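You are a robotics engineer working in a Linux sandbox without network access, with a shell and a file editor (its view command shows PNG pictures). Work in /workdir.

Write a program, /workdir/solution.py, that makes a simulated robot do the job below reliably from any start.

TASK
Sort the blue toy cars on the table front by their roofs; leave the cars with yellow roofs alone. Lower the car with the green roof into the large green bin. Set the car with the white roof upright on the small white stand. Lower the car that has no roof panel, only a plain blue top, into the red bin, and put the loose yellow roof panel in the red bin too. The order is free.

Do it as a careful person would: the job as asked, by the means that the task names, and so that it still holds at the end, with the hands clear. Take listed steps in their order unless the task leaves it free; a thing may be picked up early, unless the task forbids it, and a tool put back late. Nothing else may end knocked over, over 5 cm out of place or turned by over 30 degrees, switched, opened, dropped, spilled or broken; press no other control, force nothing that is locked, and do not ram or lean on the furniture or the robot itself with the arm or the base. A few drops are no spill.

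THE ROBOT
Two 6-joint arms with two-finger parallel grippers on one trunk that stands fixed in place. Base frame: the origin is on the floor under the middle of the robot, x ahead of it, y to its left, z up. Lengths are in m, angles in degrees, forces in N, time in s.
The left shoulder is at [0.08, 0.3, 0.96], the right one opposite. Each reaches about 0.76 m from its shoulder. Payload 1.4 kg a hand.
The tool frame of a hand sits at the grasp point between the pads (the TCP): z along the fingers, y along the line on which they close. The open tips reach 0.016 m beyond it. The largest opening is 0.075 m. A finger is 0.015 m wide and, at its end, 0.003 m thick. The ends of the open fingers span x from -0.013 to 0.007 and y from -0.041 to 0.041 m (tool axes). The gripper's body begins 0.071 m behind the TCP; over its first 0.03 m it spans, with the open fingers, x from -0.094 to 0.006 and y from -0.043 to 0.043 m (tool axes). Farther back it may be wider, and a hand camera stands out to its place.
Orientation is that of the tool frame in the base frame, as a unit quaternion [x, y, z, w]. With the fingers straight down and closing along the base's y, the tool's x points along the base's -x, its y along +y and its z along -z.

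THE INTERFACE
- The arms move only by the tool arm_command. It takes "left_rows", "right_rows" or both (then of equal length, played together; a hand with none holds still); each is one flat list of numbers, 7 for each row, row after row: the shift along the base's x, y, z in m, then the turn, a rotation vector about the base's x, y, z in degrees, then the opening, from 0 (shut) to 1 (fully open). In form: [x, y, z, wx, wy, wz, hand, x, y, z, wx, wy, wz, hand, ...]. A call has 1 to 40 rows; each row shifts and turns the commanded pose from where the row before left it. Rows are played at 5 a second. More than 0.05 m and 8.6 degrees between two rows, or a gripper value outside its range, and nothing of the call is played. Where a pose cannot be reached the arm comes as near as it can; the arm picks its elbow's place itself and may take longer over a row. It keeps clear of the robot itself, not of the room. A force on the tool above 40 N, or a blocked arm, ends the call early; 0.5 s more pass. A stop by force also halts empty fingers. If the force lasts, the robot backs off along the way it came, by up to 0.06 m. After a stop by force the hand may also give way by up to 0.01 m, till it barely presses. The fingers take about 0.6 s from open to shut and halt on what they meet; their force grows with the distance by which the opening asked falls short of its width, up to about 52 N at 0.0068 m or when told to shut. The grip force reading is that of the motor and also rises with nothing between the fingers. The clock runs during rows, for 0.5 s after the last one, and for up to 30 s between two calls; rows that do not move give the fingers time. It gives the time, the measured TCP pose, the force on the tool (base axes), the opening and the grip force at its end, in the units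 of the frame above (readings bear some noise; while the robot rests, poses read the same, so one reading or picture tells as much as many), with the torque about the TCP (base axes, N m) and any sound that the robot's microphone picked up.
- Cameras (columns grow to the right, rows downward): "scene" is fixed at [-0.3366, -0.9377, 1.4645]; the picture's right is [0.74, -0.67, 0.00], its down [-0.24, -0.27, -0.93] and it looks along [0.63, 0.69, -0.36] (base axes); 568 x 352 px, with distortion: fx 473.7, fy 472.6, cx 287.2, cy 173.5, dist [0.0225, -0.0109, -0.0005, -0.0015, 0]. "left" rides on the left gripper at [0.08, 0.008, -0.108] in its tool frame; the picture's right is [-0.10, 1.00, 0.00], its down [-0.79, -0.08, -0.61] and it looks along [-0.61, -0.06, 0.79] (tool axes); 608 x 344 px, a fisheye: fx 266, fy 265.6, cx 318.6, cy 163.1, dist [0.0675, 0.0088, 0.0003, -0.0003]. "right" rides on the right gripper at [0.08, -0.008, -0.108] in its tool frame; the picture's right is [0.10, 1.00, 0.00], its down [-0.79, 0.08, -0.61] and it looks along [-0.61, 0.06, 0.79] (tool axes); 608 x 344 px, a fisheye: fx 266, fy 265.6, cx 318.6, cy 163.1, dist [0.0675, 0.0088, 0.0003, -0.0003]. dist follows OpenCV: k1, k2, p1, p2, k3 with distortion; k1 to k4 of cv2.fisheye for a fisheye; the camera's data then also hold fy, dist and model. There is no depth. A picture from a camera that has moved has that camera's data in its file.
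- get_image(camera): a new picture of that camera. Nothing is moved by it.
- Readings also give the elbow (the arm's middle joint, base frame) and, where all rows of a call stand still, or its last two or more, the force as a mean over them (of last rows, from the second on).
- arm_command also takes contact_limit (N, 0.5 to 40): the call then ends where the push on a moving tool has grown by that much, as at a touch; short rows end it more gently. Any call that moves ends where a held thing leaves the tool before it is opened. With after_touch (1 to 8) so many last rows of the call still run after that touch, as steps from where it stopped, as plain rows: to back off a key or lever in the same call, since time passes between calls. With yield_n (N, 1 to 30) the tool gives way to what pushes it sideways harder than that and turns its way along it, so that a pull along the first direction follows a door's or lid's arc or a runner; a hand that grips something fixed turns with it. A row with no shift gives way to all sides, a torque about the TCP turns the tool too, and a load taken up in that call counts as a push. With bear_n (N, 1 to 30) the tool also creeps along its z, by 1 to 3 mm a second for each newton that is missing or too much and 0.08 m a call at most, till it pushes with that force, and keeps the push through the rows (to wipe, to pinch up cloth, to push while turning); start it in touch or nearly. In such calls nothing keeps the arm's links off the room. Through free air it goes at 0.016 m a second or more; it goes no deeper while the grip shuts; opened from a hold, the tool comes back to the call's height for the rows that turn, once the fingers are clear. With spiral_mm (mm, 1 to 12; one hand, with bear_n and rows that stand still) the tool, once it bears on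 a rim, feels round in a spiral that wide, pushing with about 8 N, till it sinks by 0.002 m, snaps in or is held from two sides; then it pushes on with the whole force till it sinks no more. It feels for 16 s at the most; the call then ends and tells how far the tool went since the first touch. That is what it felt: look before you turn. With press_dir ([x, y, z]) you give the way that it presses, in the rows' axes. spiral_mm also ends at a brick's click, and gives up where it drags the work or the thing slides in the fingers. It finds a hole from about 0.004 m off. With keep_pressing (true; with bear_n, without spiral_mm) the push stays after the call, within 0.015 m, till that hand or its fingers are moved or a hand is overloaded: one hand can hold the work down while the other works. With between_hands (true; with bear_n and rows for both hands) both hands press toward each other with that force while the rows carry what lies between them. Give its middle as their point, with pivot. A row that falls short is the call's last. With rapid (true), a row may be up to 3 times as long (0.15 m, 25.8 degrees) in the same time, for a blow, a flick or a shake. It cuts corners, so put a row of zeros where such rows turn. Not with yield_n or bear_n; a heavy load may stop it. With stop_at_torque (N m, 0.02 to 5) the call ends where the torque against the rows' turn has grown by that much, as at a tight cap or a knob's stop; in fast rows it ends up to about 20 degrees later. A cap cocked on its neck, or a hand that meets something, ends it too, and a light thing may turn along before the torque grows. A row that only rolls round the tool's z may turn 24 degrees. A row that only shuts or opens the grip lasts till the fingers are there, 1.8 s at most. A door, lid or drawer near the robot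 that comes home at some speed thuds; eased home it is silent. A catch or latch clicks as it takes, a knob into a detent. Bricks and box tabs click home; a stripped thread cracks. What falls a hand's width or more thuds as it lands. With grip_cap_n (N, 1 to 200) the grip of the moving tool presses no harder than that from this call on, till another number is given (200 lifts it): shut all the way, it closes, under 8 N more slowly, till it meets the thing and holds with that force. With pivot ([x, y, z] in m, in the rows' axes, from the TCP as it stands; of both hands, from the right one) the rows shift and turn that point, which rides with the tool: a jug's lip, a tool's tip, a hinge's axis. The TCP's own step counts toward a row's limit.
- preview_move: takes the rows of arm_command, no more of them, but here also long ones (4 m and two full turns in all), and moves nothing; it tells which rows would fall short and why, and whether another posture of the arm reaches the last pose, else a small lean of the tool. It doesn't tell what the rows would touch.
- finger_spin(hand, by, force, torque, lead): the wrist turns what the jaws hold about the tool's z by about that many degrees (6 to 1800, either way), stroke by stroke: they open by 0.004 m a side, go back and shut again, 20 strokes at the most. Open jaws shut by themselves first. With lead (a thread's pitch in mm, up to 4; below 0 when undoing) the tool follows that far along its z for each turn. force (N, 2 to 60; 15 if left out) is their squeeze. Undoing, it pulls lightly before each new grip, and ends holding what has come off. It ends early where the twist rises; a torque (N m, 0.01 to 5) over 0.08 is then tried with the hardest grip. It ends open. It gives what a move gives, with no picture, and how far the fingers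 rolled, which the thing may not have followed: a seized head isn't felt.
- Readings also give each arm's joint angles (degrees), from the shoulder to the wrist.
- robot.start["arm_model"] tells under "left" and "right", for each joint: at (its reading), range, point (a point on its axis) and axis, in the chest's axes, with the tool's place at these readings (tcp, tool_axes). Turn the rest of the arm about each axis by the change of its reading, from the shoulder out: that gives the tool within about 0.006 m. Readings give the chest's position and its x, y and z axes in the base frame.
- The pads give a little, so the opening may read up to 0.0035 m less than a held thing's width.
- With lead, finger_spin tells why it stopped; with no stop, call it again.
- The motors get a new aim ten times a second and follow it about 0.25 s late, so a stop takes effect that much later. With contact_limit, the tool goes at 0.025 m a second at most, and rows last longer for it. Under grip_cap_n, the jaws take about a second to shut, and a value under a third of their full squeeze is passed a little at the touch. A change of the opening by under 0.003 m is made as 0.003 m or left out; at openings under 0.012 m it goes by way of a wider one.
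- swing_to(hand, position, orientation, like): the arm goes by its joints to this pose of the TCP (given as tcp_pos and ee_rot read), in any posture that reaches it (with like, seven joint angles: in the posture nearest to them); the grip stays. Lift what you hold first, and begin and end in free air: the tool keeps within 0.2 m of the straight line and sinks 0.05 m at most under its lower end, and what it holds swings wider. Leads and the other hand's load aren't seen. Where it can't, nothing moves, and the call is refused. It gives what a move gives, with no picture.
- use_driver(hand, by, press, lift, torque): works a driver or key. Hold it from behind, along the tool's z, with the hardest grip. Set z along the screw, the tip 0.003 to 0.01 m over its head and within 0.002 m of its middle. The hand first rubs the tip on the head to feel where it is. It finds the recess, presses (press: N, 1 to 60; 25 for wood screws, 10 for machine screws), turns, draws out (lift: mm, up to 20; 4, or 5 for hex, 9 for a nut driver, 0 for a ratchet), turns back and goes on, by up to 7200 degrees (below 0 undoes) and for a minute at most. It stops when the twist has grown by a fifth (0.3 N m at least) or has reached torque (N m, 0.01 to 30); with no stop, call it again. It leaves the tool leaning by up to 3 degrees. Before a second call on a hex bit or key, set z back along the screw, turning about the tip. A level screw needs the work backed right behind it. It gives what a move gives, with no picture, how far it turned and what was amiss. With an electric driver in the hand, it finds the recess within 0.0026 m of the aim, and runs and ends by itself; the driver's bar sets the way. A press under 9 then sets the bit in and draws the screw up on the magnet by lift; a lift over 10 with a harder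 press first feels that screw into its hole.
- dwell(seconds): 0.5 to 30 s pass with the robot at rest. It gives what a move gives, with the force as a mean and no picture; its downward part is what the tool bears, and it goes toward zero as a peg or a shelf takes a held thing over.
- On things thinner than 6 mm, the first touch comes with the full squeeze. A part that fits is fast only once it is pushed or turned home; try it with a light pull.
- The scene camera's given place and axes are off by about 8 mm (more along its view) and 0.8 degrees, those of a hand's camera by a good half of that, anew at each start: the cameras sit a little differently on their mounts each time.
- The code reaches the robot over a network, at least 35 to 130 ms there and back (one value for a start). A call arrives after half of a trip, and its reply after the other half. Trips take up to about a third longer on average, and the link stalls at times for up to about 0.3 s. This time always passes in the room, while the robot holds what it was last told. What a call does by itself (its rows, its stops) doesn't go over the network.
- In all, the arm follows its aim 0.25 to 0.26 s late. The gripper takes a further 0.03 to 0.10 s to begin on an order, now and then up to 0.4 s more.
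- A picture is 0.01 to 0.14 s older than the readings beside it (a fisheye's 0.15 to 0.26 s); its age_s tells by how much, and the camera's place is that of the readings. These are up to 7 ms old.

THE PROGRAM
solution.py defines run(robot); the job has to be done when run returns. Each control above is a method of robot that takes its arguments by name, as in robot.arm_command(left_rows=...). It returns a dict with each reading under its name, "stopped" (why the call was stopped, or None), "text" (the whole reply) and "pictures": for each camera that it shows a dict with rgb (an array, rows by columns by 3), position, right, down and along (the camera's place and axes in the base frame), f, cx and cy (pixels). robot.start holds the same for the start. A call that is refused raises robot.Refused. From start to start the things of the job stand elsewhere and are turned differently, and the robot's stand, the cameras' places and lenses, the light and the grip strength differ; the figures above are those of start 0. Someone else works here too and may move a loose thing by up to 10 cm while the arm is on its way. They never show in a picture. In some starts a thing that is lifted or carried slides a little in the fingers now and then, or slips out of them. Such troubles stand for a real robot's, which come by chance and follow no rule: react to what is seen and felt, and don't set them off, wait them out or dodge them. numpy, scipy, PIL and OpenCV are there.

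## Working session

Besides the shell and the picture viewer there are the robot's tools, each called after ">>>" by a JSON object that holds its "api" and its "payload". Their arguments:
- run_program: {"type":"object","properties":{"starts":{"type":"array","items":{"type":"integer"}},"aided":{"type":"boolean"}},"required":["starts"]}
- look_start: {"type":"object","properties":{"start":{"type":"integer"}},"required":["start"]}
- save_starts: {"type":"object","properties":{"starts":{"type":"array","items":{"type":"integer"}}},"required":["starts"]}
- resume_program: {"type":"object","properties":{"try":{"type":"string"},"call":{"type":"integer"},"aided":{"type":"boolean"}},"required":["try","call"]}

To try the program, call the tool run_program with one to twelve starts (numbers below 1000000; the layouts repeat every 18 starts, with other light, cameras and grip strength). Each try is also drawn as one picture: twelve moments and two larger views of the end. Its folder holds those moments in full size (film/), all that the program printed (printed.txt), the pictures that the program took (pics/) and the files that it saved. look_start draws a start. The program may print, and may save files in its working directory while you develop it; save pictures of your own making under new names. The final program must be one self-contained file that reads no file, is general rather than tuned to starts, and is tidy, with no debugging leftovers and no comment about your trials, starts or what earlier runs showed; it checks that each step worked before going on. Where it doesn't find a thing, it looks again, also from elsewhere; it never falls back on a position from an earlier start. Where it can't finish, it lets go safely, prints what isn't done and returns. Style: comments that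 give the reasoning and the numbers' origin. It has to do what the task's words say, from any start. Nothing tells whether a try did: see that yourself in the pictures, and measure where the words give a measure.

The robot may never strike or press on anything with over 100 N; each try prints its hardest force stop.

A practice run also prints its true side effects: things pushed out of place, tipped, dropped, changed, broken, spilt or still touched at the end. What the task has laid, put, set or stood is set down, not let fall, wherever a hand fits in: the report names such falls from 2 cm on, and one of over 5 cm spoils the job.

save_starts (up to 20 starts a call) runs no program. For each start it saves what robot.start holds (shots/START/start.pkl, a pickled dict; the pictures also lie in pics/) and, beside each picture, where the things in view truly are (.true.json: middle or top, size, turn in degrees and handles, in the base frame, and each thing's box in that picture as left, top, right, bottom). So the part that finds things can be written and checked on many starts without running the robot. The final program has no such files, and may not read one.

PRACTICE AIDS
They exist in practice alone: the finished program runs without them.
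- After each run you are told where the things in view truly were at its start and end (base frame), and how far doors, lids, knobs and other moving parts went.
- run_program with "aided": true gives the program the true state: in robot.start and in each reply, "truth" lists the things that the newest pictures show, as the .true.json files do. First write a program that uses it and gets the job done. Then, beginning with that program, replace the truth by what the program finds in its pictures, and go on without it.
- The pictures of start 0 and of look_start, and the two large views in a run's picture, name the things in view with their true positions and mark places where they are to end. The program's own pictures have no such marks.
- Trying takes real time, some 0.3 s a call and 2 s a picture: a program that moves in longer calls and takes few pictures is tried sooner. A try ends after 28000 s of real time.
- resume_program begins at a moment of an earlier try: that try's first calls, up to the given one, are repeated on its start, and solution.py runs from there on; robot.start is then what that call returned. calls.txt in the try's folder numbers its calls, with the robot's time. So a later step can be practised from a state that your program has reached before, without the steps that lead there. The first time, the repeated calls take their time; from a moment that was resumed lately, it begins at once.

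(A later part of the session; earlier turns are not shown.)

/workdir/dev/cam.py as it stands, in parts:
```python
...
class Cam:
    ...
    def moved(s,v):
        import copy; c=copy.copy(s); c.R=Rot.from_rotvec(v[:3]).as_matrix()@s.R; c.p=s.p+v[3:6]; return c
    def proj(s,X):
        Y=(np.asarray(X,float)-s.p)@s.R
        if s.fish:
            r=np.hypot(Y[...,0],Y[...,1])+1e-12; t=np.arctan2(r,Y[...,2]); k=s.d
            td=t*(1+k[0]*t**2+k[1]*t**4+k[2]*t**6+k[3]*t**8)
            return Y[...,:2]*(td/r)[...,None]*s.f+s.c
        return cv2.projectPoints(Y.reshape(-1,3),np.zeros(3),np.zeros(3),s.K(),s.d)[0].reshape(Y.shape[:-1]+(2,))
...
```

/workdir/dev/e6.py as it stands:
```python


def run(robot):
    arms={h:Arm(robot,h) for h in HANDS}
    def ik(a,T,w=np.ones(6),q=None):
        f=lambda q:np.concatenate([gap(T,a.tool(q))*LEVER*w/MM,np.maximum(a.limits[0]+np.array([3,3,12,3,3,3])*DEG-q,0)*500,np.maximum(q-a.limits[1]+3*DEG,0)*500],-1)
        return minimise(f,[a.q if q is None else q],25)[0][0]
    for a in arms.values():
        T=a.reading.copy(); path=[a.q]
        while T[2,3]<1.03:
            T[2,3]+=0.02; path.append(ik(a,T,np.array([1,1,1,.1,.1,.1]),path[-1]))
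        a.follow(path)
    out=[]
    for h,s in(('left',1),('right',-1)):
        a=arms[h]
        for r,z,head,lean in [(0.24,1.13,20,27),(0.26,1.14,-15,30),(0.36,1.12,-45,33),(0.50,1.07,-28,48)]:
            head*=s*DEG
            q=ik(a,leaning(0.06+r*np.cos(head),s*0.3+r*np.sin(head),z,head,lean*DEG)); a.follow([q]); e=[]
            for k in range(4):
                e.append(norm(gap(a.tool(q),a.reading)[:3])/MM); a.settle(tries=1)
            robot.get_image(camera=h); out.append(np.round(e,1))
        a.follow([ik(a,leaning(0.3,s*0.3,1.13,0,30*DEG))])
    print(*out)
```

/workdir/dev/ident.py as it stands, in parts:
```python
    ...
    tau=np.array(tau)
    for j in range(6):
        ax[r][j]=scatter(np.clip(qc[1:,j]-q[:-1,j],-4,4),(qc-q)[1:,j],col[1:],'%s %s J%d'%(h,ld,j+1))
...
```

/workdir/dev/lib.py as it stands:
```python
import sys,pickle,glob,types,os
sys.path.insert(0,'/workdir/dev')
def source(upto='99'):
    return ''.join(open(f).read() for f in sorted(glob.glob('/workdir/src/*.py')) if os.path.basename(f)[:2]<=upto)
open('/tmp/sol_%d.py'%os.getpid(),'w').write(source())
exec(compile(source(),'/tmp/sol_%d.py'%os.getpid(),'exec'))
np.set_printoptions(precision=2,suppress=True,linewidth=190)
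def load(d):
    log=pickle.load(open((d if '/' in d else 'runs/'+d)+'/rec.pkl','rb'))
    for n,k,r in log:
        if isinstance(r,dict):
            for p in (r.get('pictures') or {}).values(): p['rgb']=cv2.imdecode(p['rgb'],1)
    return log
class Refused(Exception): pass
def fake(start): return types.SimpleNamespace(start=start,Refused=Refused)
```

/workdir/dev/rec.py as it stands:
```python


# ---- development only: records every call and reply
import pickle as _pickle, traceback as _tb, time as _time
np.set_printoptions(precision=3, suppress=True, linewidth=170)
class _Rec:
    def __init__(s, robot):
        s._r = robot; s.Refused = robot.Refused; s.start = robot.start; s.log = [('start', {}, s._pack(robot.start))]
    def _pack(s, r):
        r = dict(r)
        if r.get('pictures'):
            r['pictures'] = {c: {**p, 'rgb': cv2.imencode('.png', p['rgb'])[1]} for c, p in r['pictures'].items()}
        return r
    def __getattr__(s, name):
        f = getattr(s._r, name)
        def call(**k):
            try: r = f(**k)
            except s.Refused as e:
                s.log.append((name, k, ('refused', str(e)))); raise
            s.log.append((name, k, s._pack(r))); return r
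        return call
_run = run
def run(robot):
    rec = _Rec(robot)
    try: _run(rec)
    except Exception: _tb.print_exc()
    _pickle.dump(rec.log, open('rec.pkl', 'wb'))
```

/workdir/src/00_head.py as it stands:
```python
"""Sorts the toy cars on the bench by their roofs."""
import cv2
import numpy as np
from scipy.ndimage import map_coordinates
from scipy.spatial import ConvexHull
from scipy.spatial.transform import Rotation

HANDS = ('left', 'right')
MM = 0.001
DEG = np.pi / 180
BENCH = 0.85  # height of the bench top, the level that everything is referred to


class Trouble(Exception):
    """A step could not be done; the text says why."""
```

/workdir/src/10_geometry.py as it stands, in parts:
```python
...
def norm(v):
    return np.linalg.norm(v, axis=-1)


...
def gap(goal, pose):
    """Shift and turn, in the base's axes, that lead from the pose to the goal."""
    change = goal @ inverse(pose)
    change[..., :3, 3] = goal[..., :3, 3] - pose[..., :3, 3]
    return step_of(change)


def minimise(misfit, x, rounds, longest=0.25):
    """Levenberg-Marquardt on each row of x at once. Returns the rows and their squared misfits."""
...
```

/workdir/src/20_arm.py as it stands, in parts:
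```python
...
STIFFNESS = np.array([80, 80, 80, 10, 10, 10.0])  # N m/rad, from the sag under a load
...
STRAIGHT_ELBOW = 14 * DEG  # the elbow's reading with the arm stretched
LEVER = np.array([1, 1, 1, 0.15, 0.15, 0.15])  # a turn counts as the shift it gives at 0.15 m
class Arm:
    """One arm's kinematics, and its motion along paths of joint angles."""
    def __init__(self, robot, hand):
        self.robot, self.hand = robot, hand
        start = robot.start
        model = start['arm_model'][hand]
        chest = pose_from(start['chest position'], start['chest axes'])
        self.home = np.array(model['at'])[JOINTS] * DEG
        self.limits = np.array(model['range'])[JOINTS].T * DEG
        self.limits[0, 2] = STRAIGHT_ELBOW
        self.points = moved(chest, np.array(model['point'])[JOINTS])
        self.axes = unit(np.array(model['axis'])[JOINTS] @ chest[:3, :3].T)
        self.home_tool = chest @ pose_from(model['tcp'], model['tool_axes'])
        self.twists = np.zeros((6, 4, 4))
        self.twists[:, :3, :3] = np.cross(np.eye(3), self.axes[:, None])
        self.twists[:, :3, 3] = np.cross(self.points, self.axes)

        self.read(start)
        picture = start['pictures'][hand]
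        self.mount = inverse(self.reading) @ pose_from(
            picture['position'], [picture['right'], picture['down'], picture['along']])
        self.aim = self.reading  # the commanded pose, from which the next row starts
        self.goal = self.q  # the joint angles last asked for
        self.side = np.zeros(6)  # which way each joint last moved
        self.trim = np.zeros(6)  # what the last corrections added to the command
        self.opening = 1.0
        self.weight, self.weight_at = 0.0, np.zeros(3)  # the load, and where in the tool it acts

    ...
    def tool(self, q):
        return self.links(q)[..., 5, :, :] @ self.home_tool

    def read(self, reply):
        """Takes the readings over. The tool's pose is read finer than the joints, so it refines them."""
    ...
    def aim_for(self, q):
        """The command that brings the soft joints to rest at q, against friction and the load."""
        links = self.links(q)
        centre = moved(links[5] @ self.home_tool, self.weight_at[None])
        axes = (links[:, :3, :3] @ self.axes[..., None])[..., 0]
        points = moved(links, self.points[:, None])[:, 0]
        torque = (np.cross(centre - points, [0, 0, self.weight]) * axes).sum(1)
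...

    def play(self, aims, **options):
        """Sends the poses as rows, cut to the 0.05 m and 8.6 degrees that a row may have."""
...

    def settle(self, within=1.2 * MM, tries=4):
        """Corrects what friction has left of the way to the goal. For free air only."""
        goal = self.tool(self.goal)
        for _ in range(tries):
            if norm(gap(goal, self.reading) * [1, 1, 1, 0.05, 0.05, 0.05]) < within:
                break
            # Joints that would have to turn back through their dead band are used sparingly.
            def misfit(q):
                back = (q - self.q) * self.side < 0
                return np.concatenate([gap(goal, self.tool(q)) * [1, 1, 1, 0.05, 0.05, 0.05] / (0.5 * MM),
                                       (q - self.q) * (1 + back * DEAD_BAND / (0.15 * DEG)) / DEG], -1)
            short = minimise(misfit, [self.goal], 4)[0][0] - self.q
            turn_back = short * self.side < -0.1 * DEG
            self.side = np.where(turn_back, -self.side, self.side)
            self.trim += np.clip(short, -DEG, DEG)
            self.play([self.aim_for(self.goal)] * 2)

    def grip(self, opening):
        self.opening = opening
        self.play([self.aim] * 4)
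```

```bash
cd /workdir; cat > /tmp/t.py <<'E'
import sys; sys.path.insert(0,'dev')
from lib import *
for d in ['011_start0','011_start6','011_start14']:
  log=load(d); arms={h:Arm(fake(log[0][2]),h) for h in HANDS}; qc0=0;print(d)
  for n,k,r in log[1:]:
    if n!='arm_command': continue
    h=list(k)[0][:-5]; a=arms[h]; rows=np.reshape(k[h+'_rows'],(-1,7)); q0=a.q
    for w in rows:
        a.aim=a.aim.copy(); a.aim[:3,3]+=w[:3]; a.aim[:3,:3]=Rotation.from_rotvec(w[3:6]*DEG).as_matrix()@a.aim[:3,:3]
    a.read(r); qc=minimise(lambda q:gap(a.aim,a.tool(q))*LEVER/MM,[a.q],10)[0][0]
    f=lambda v:' '.join('%5.2f'%x for x in np.clip(v/DEG,-9,9)[:4])
    if h=='right': print('%2d'%len(rows),'dcmd',f(qc-qc0),' moved',f(a.q-q0),' cmd-q',f(qc-a.q))
    qc0=qc
E
python /tmp/t.py
```

```text
011_start0
 2 dcmd -9.00 -3.44  3.20 -0.13  moved  0.01  0.02 -0.02 -0.00  cmd-q -0.01 -0.02  0.02  0.00
 9 dcmd -9.00  2.87 -3.51  2.84  moved  9.00 -9.00 -9.00 -2.57  cmd-q  0.45 -0.33 -0.41 -0.41
 2 dcmd  0.23  0.06  0.04 -0.44  moved  0.42 -0.08  0.03 -0.67  cmd-q  0.25 -0.18 -0.39 -0.17
 2 dcmd -0.07  0.04  0.53  0.55  moved -0.05 -0.08  0.13  0.08  cmd-q  0.24 -0.06  0.01  0.29
 8 dcmd  9.00  3.54 -4.05 -2.04  moved  9.00  3.35 -3.82 -1.34  cmd-q  0.60  0.12 -0.22 -0.41
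 2 dcmd  0.41 -1.37 -0.46  0.69  moved  0.59 -0.96 -0.26  0.13  cmd-q  0.43 -0.29 -0.42  0.15
 2 dcmd -0.10  1.49  0.81 -0.89  moved -0.15  1.10  0.16 -0.42  cmd-q  0.48  0.10  0.23 -0.31
 2 dcmd -0.01 -1.50 -0.74  0.94  moved  0.25 -1.14 -0.20  0.37  cmd-q  0.22 -0.26 -0.31  0.25
 2 dcmd -0.49  1.50  0.88 -0.87  moved -0.30  0.80  0.56 -0.38  cmd-q  0.03  0.44 -0.00 -0.24
 9 dcmd  9.00  9.00 -8.53 -9.00  moved  9.00  9.00 -8.39 -9.00  cmd-q  0.34  0.55 -0.14 -0.65
 2 dcmd  0.07  0.01 -0.10 -0.28  moved  0.10  0.12 -0.09 -0.16  cmd-q  0.31  0.44 -0.14 -0.77
 9 dcmd -9.00  9.00  4.36 -9.00  moved -9.00  9.00  3.92 -9.00  cmd-q -0.13  0.40  0.29 -0.84
 2 dcmd  0.01 -0.07 -0.59 -0.30  moved -0.03 -0.07  0.06 -0.89  cmd-q -0.09  0.40 -0.36 -0.24
 2 dcmd  0.04 -1.36  0.02  0.73  moved  0.06 -0.35 -0.07  0.15  cmd-q -0.11 -0.61 -0.27  0.34
 2 dcmd  0.00  1.35  0.65  0.02  moved -0.10  0.08  0.43  0.08  cmd-q -0.01  0.65 -0.05  0.28
 2 dcmd  0.05  0.02 -0.54 -0.54  moved  0.07  0.19 -0.12 -0.14  cmd-q -0.03  0.48 -0.47 -0.12
14 dcmd -9.00 -9.00  9.00  9.00  moved -9.00 -9.00  9.00  9.00  cmd-q -0.21  0.20 -0.19  0.62
011_start6
 2 dcmd -9.00 -3.44  3.41  0.00  moved  0.00  0.00  0.00  0.00  cmd-q  0.00  0.00  0.00  0.00
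 9 dcmd -9.00  2.85 -3.50  2.81  moved  9.00 -9.00 -9.00 -2.88  cmd-q  0.03 -0.26 -0.50 -0.35
 2 dcmd -0.05  0.06  0.03 -0.45  moved -0.05 -0.04 -0.16 -0.50  cmd-q  0.03 -0.16 -0.32 -0.29
 2 dcmd -0.03  0.08  0.60  0.03  moved -0.17  0.10 -0.00  0.01  cmd-q  0.17 -0.19  0.28 -0.28
 2 dcmd  0.11  0.02  0.16  0.06  moved  0.13  0.02  0.04 -0.03  cmd-q  0.15 -0.18  0.40 -0.19
 8 dcmd  9.00  3.46 -4.22 -1.57  moved  9.00  3.28 -3.44 -1.58  cmd-q -0.01 -0.00 -0.37 -0.17
 2 dcmd -0.49 -1.45 -0.68  0.95  moved -0.38 -0.86 -0.46  0.36  cmd-q -0.12 -0.59 -0.59  0.41
 2 dcmd  0.09  1.40  0.69 -0.74  moved -0.16  0.44  0.03 -0.28  cmd-q  0.13  0.37  0.07 -0.04
 2 dcmd  0.66 -0.06  0.05  0.61  moved  0.43  0.24 -0.04  0.37  cmd-q  0.36  0.07  0.16  0.19
 2 dcmd -0.09 -0.08 -0.56  0.05  moved  0.14  0.21 -0.43  0.33  cmd-q  0.13 -0.23  0.03 -0.09
 9 dcmd  9.00  9.00 -7.61 -9.00  moved  9.00  9.00 -7.57 -9.00  cmd-q  0.21  0.21 -0.00 -0.56
 2 dcmd -0.47 -0.06 -0.23  0.04  moved -0.30  0.11 -0.48 -0.03  cmd-q  0.05  0.04  0.25 -0.49
 2 dcmd  0.64 -0.07  0.50  0.64  moved  0.33 -0.03  0.43  0.05  cmd-q  0.36 -0.00  0.32  0.09
 2 dcmd -0.02 -1.34 -0.62  0.06  moved  0.06 -0.79 -0.24  0.32  cmd-q  0.28 -0.55 -0.07 -0.16
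 2 dcmd -0.07  1.57  0.86 -1.05  moved  0.13  0.43  0.84 -1.12  cmd-q  0.08  0.60 -0.05 -0.09
 9 dcmd -9.00  9.00  3.81 -9.00  moved -9.00  9.00  3.71 -9.00  cmd-q -0.04  0.69  0.05 -0.40
 2 dcmd  0.47  0.02 -0.06 -0.24  moved  0.27  0.00  0.03 -0.47  cmd-q  0.16  0.71 -0.03 -0.17
 2 dcmd -0.48 -0.04  0.02  0.55  moved -0.16 -0.01  0.23  0.21  cmd-q -0.16  0.68 -0.24  0.17
 2 dcmd  0.02 -0.04 -0.61 -0.08  moved  0.02  0.20 -0.34  0.25  cmd-q -0.16  0.44 -0.51 -0.16
 2 dcmd  0.00 -0.03 -0.26  0.05  moved -0.02  0.24 -0.98  0.24  cmd-q -0.14  0.16  0.20 -0.35
14 dcmd -9.00 -9.00  9.00  9.00  moved -9.00 -9.00  9.00  9.00  cmd-q -0.14 -0.24  0.30  0.53
011_start14
10 dcmd  0.01  0.14  0.08 -0.00  moved -0.21 -7.33 -9.00  9.00  cmd-q  0.20 -0.80  0.08 -0.11
 6 dcmd -9.00  2.86 -3.51  2.83  moved -9.00 -9.00 -7.11 -1.00  cmd-q -0.17 -0.00 -1.05  0.07
 2 dcmd  0.07  0.07 -0.25 -0.31  moved  0.03 -0.04 -0.29 -0.13  cmd-q -0.12  0.11 -1.01 -0.12
 2 dcmd  0.06  0.09  0.05 -0.20  moved  0.06 -0.06 -0.00 -0.07  cmd-q -0.12  0.25 -0.96 -0.25
 2 dcmd  0.02  1.34  0.10 -0.17  moved -0.22  1.52 -0.32 -0.21  cmd-q  0.13  0.07 -0.54 -0.21
 2 dcmd  0.46 -1.59 -0.67  1.44  moved  0.54 -0.94 -0.83  0.96  cmd-q  0.05 -0.58 -0.38  0.27
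 8 dcmd  9.00  3.70 -2.78 -2.62  moved  9.00  2.89 -3.06 -1.79  cmd-q -0.50  0.23 -0.11 -0.56
 2 dcmd -0.73 -0.05 -0.22  0.01  moved -1.06  0.09 -0.38  0.08  cmd-q -0.18  0.09  0.05 -0.63
 2 dcmd  0.73 -0.05  0.04  0.04  moved  0.52  0.14 -0.18  0.08  cmd-q  0.04 -0.10  0.27 -0.67
 9 dcmd  9.00  9.00 -7.79 -9.00  moved  9.00  9.00 -7.27 -9.00  cmd-q -0.24  0.12 -0.24 -0.51
 2 dcmd -0.72 -1.36 -0.54  0.61  moved -0.46 -0.36 -0.27 -0.16  cmd-q -0.50 -0.87 -0.51  0.27
 9 dcmd -9.00  9.00  4.80 -9.00  moved -9.00  9.00  3.20 -9.00  cmd-q  0.13  0.21  1.09 -1.11
 2 dcmd  0.74 -0.01  0.22 -0.18  moved  0.38  0.17  0.49 -0.61  cmd-q  0.49  0.03  0.83 -0.68
 2 dcmd -0.10 -1.45 -0.54  0.71  moved  0.03 -0.21 -0.17  0.39  cmd-q  0.36 -1.21  0.45 -0.37
 2 dcmd -0.49 -0.03  0.01 -0.07  moved -0.24 -0.06 -0.06  0.04  cmd-q  0.11 -1.18  0.53 -0.47
14 dcmd -9.00 -9.00  9.00  9.00  moved -9.00 -9.00  9.00  9.00  cmd-q -0.47  0.05 -0.14  0.36
```

```bash
cd /workdir; python - <<'E'
s=open('src/20_arm.py').read()
s=s.replace("DEAD_BAND = np.array([0.18, 0.62, 0.2, 0.22, 0.2, 0.2]) * DEG  # lead that overcomes friction","""# By so much a joint trails its command through friction; the shoulder's grows with the reach (per m).
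DEAD_BAND = np.array([0.2, 0.0, 0.25, 0.35, 0.25, 0.25]) * DEG
SHOULDER_BAND = np.array([0, 1.2, 0, 0, 0, 0]) * DEG""")
s=s.replace("""        return self.tool(np.clip(q + self.side * DEAD_BAND + self.trim + torque / STIFFNESS, *self.limits))""","""        band = DEAD_BAND + SHOULDER_BAND * norm((centre[0] - points[1])[:2])
        return self.tool(np.clip(q + self.side * band + self.trim + torque / STIFFNESS, *self.limits))""")
a=s.index("    def settle("); b=s.index("    def grip(")
s=s[:a]+'''    def settle(self, within=1.3 * MM, tries=6):
        """Corrects what friction has left of the way to the goal. For free air only."""
        goal, scale = self.tool(self.goal), np.array([1, 1, 1, 0.05, 0.05, 0.05])
        reluctance = np.array([1, 5, 1, 1, 1, 1]) / DEG  # the shoulder sticks, so the others do the work
        for _ in range(tries):
            if norm(gap(goal, self.reading) * scale) < within:
                break
            better = minimise(lambda q: np.concatenate(
                [gap(goal, self.tool(q)) * scale / (0.5 * MM), (q - self.q) * reluctance], -1), [self.q], 3)[0][0]
            self.trim += np.clip(0.85 * (better - self.q), -DEG, DEG)
            self.play([self.aim_for(self.goal)])

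'''+s[b:]
open('src/20_arm.py','w').write(s)
s=open('dev/e6.py').read().replace("range(4)","range(6)")
open('dev/e6.py','w').write(s)
E
cat src/00_head.py src/10_geometry.py src/20_arm.py dev/e6.py dev/rec.py > solution.py
cat > dev/recm.py <<'E'
import sys; sys.path.insert(0,'dev')
from lib import *
# recm.py cols scale run:idx,idx ...
cols=int(sys.argv[1]); sc=float(sys.argv[2]); ims=[]
for a in sys.argv[3:]:
    d,idx=a.split(':'); P=[(k['camera'],r['pictures'][k['camera']]['rgb']) for n,k,r in load(d) if n=='get_image']
    for i in (range(len(P)) if idx=='' else map(int,idx.split(','))):
        c=cv2.resize(P[i][1][...,::-1],(int(608*sc),int(344*sc)),interpolation=cv2.INTER_CUBIC if sc>1 else cv2.INTER_AREA); cv2.putText(c,'%s %d %s'%(d,i,P[i][0][0]),(5,18),0,0.55,(0,0,255),2); ims.append(c)
while len(ims)%cols: ims.append(ims[0]*0)
cv2.imwrite('v/a.png',np.vstack([np.hstack(ims[i:i+cols]) for i in range(0,len(ims),cols)]))
E
python dev/recm.py 3 0.9 009_start1: 011_start6:1,3,6,7
```

```text
(no output)
```

View /workdir/v/a.png

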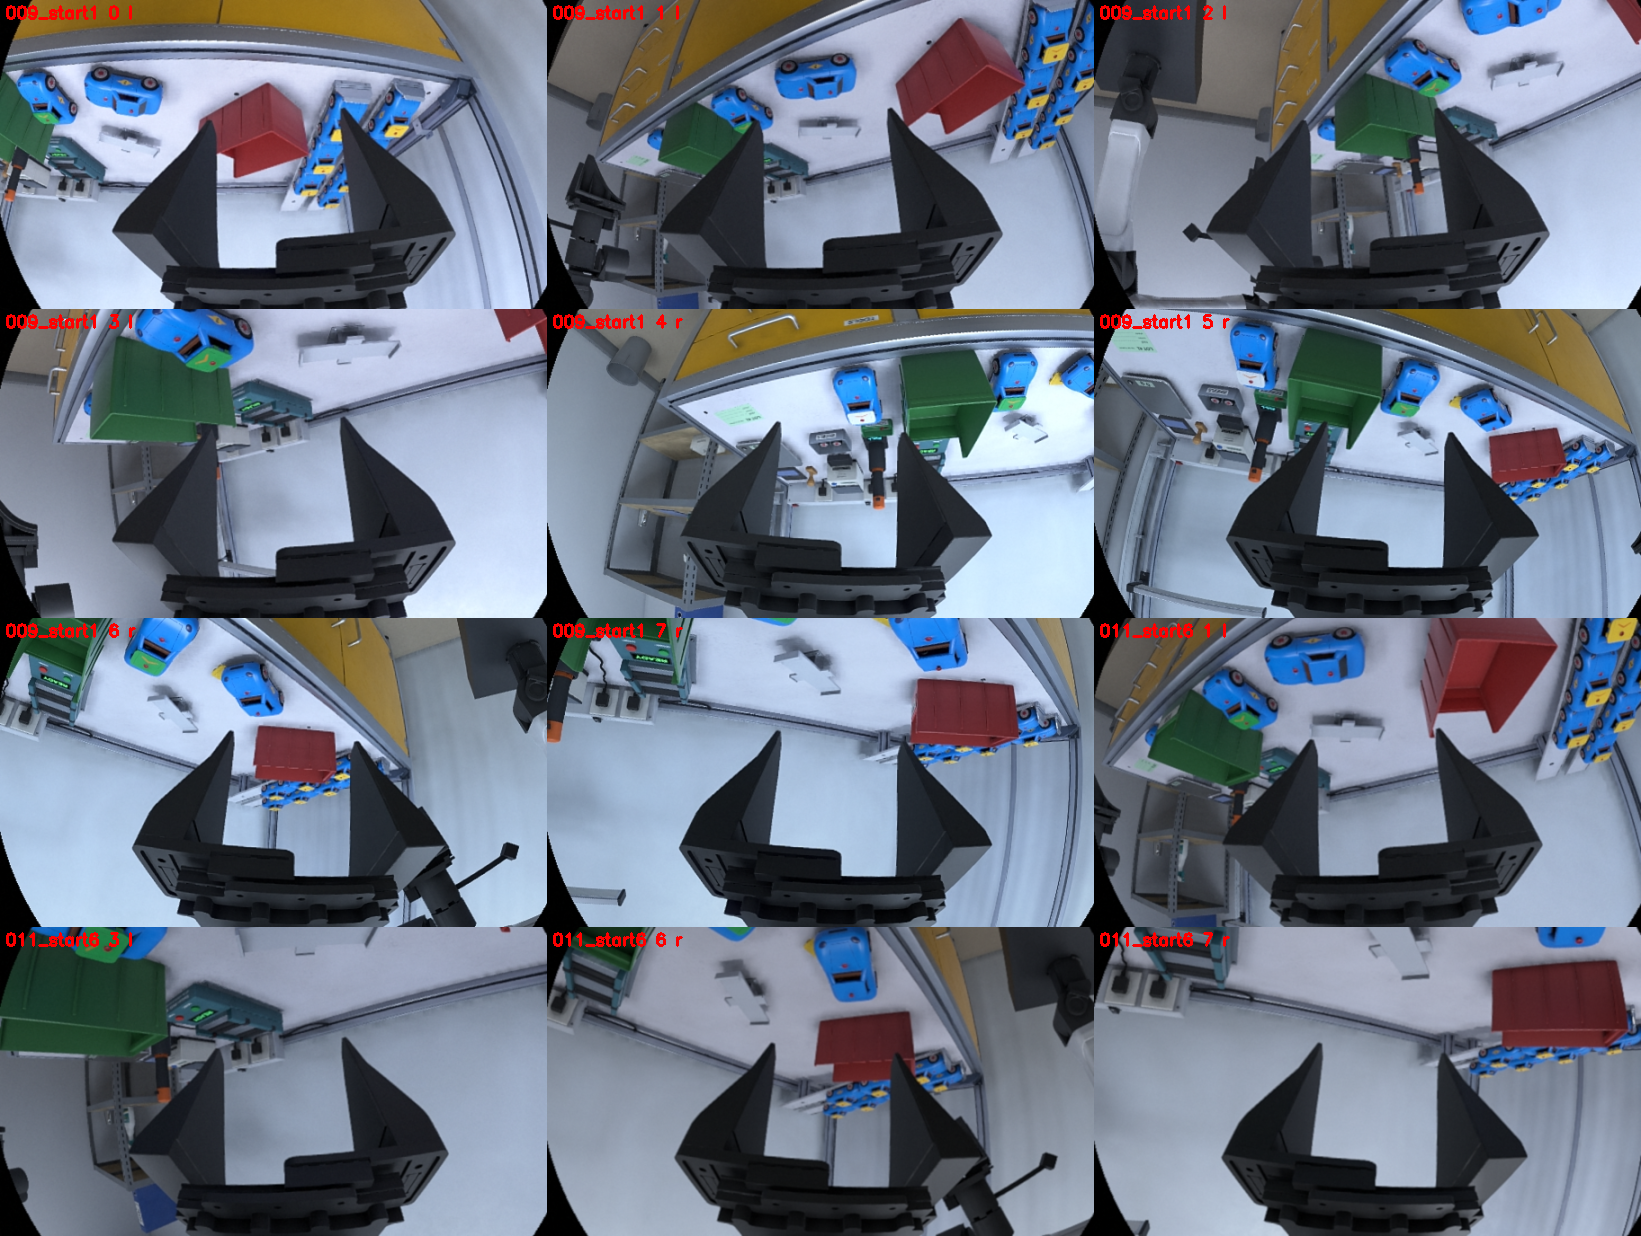

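```bash
cd /workdir; cat > /tmp/t.py <<'E'
import sys; sys.path.insert(0,'dev')
from lib import *
from cam import Cam
from scipy.optimize import least_squares
L=pickle.load(open('runs/006_start3/log.pkl','rb'))
a=np.hstack([cv2.resize(np.clip(L[i]['pic']['rgb'][100:344,130:520,::-1]*1.0,0,255)**0.6*255**0.4,None,fx=2.1,fy=2.1,interpolation=cv2.INTER_CUBIC) for i in (7,10)])
cv2.imwrite('v/a.png',a)
st=pickle.load(open('shots/3/start.pkl','rb')); arm=Arm(fake(st),'left'); p=dict(st['pictures']['left'])
print(arm.mount*[1,1,1,1000])
obs={'tip':[(249.5,131),(387,119.5),None,None],'knee':[(229,159),(411,147),(302,153),(332,153)],'shoulder':[(163,226),(475,201),(251,223),(381,215)],'base':[(155,242),(498,242),(246,243),(391,260)],'in1':[(255,145),(384,135),None,None]}
p.update(position=arm.mount[:3,3],right=arm.mount[:3,0],down=arm.mount[:3,1],along=arm.mount[:3,2]); c=Cam(p)
for k,o in obs.items():
    def f(v):
        r=[]
        for (s,w),uv in zip([(-1,37.5),(1,37.5),(-1,0),(1,0)],o):
            if uv: r+=list(c.moved(np.r_[v[3:6]*DEG,0,0,0]).proj(np.array([v[0],s*(v[1]+w),v[2]])*MM)-uv)
        return np.r_[r,v[3:6]/0.7,(v[1]-1)*(k in('tip','in1'))]
    o_=least_squares(f,[0,5,0,0,0,0]); print(k,o_.x,o_.fun)
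E
python /tmp/t.py
```

```text
[[  -0.1    -0.79   -0.61   79.62]
 [   1.     -0.08   -0.06    6.84]
 [  -0.     -0.61    0.79 -106.7 ]
 [   0.      0.      0.   1000.  ]]
tip [ 8.26  0.97 20.78 -0.19 -0.   -0.11] [ 0.04  0.    0.05 -0.01 -0.27 -0.   -0.16 -0.03]
knee [ 6.95  7.08 -4.25  0.16  0.   -0.6 ] [-0.69  0.31 -0.63 -0.11  0.82  0.92  0.63 -1.12  0.23  0.   -0.85  0.  ]
shoulder [  7.52  23.43 -45.2   -1.14   0.    -0.17] [ 0.58 -0.09  0.69  1.08 -0.39  0.36 -0.53 -1.31 -1.63  0.   -0.24  0.  ]
base [  7.48  23.42 -59.79   3.17   0.    -2.3 ] [-1.07 -0.94 -0.57  2.74  0.82  6.68  0.75 -8.17  4.53  0.   -3.28  0.  ]
in1 [-3.99  0.96 24.55 -0.23 -0.   -0.27] [ 0.07  0.09  0.08 -0.1  -0.33 -0.   -0.39 -0.04][ WARN:0@0.373] global loadsave.cpp:1063 imwrite_ Unsupported depth image for selected encoder is fallbacked to CV_8U.
```

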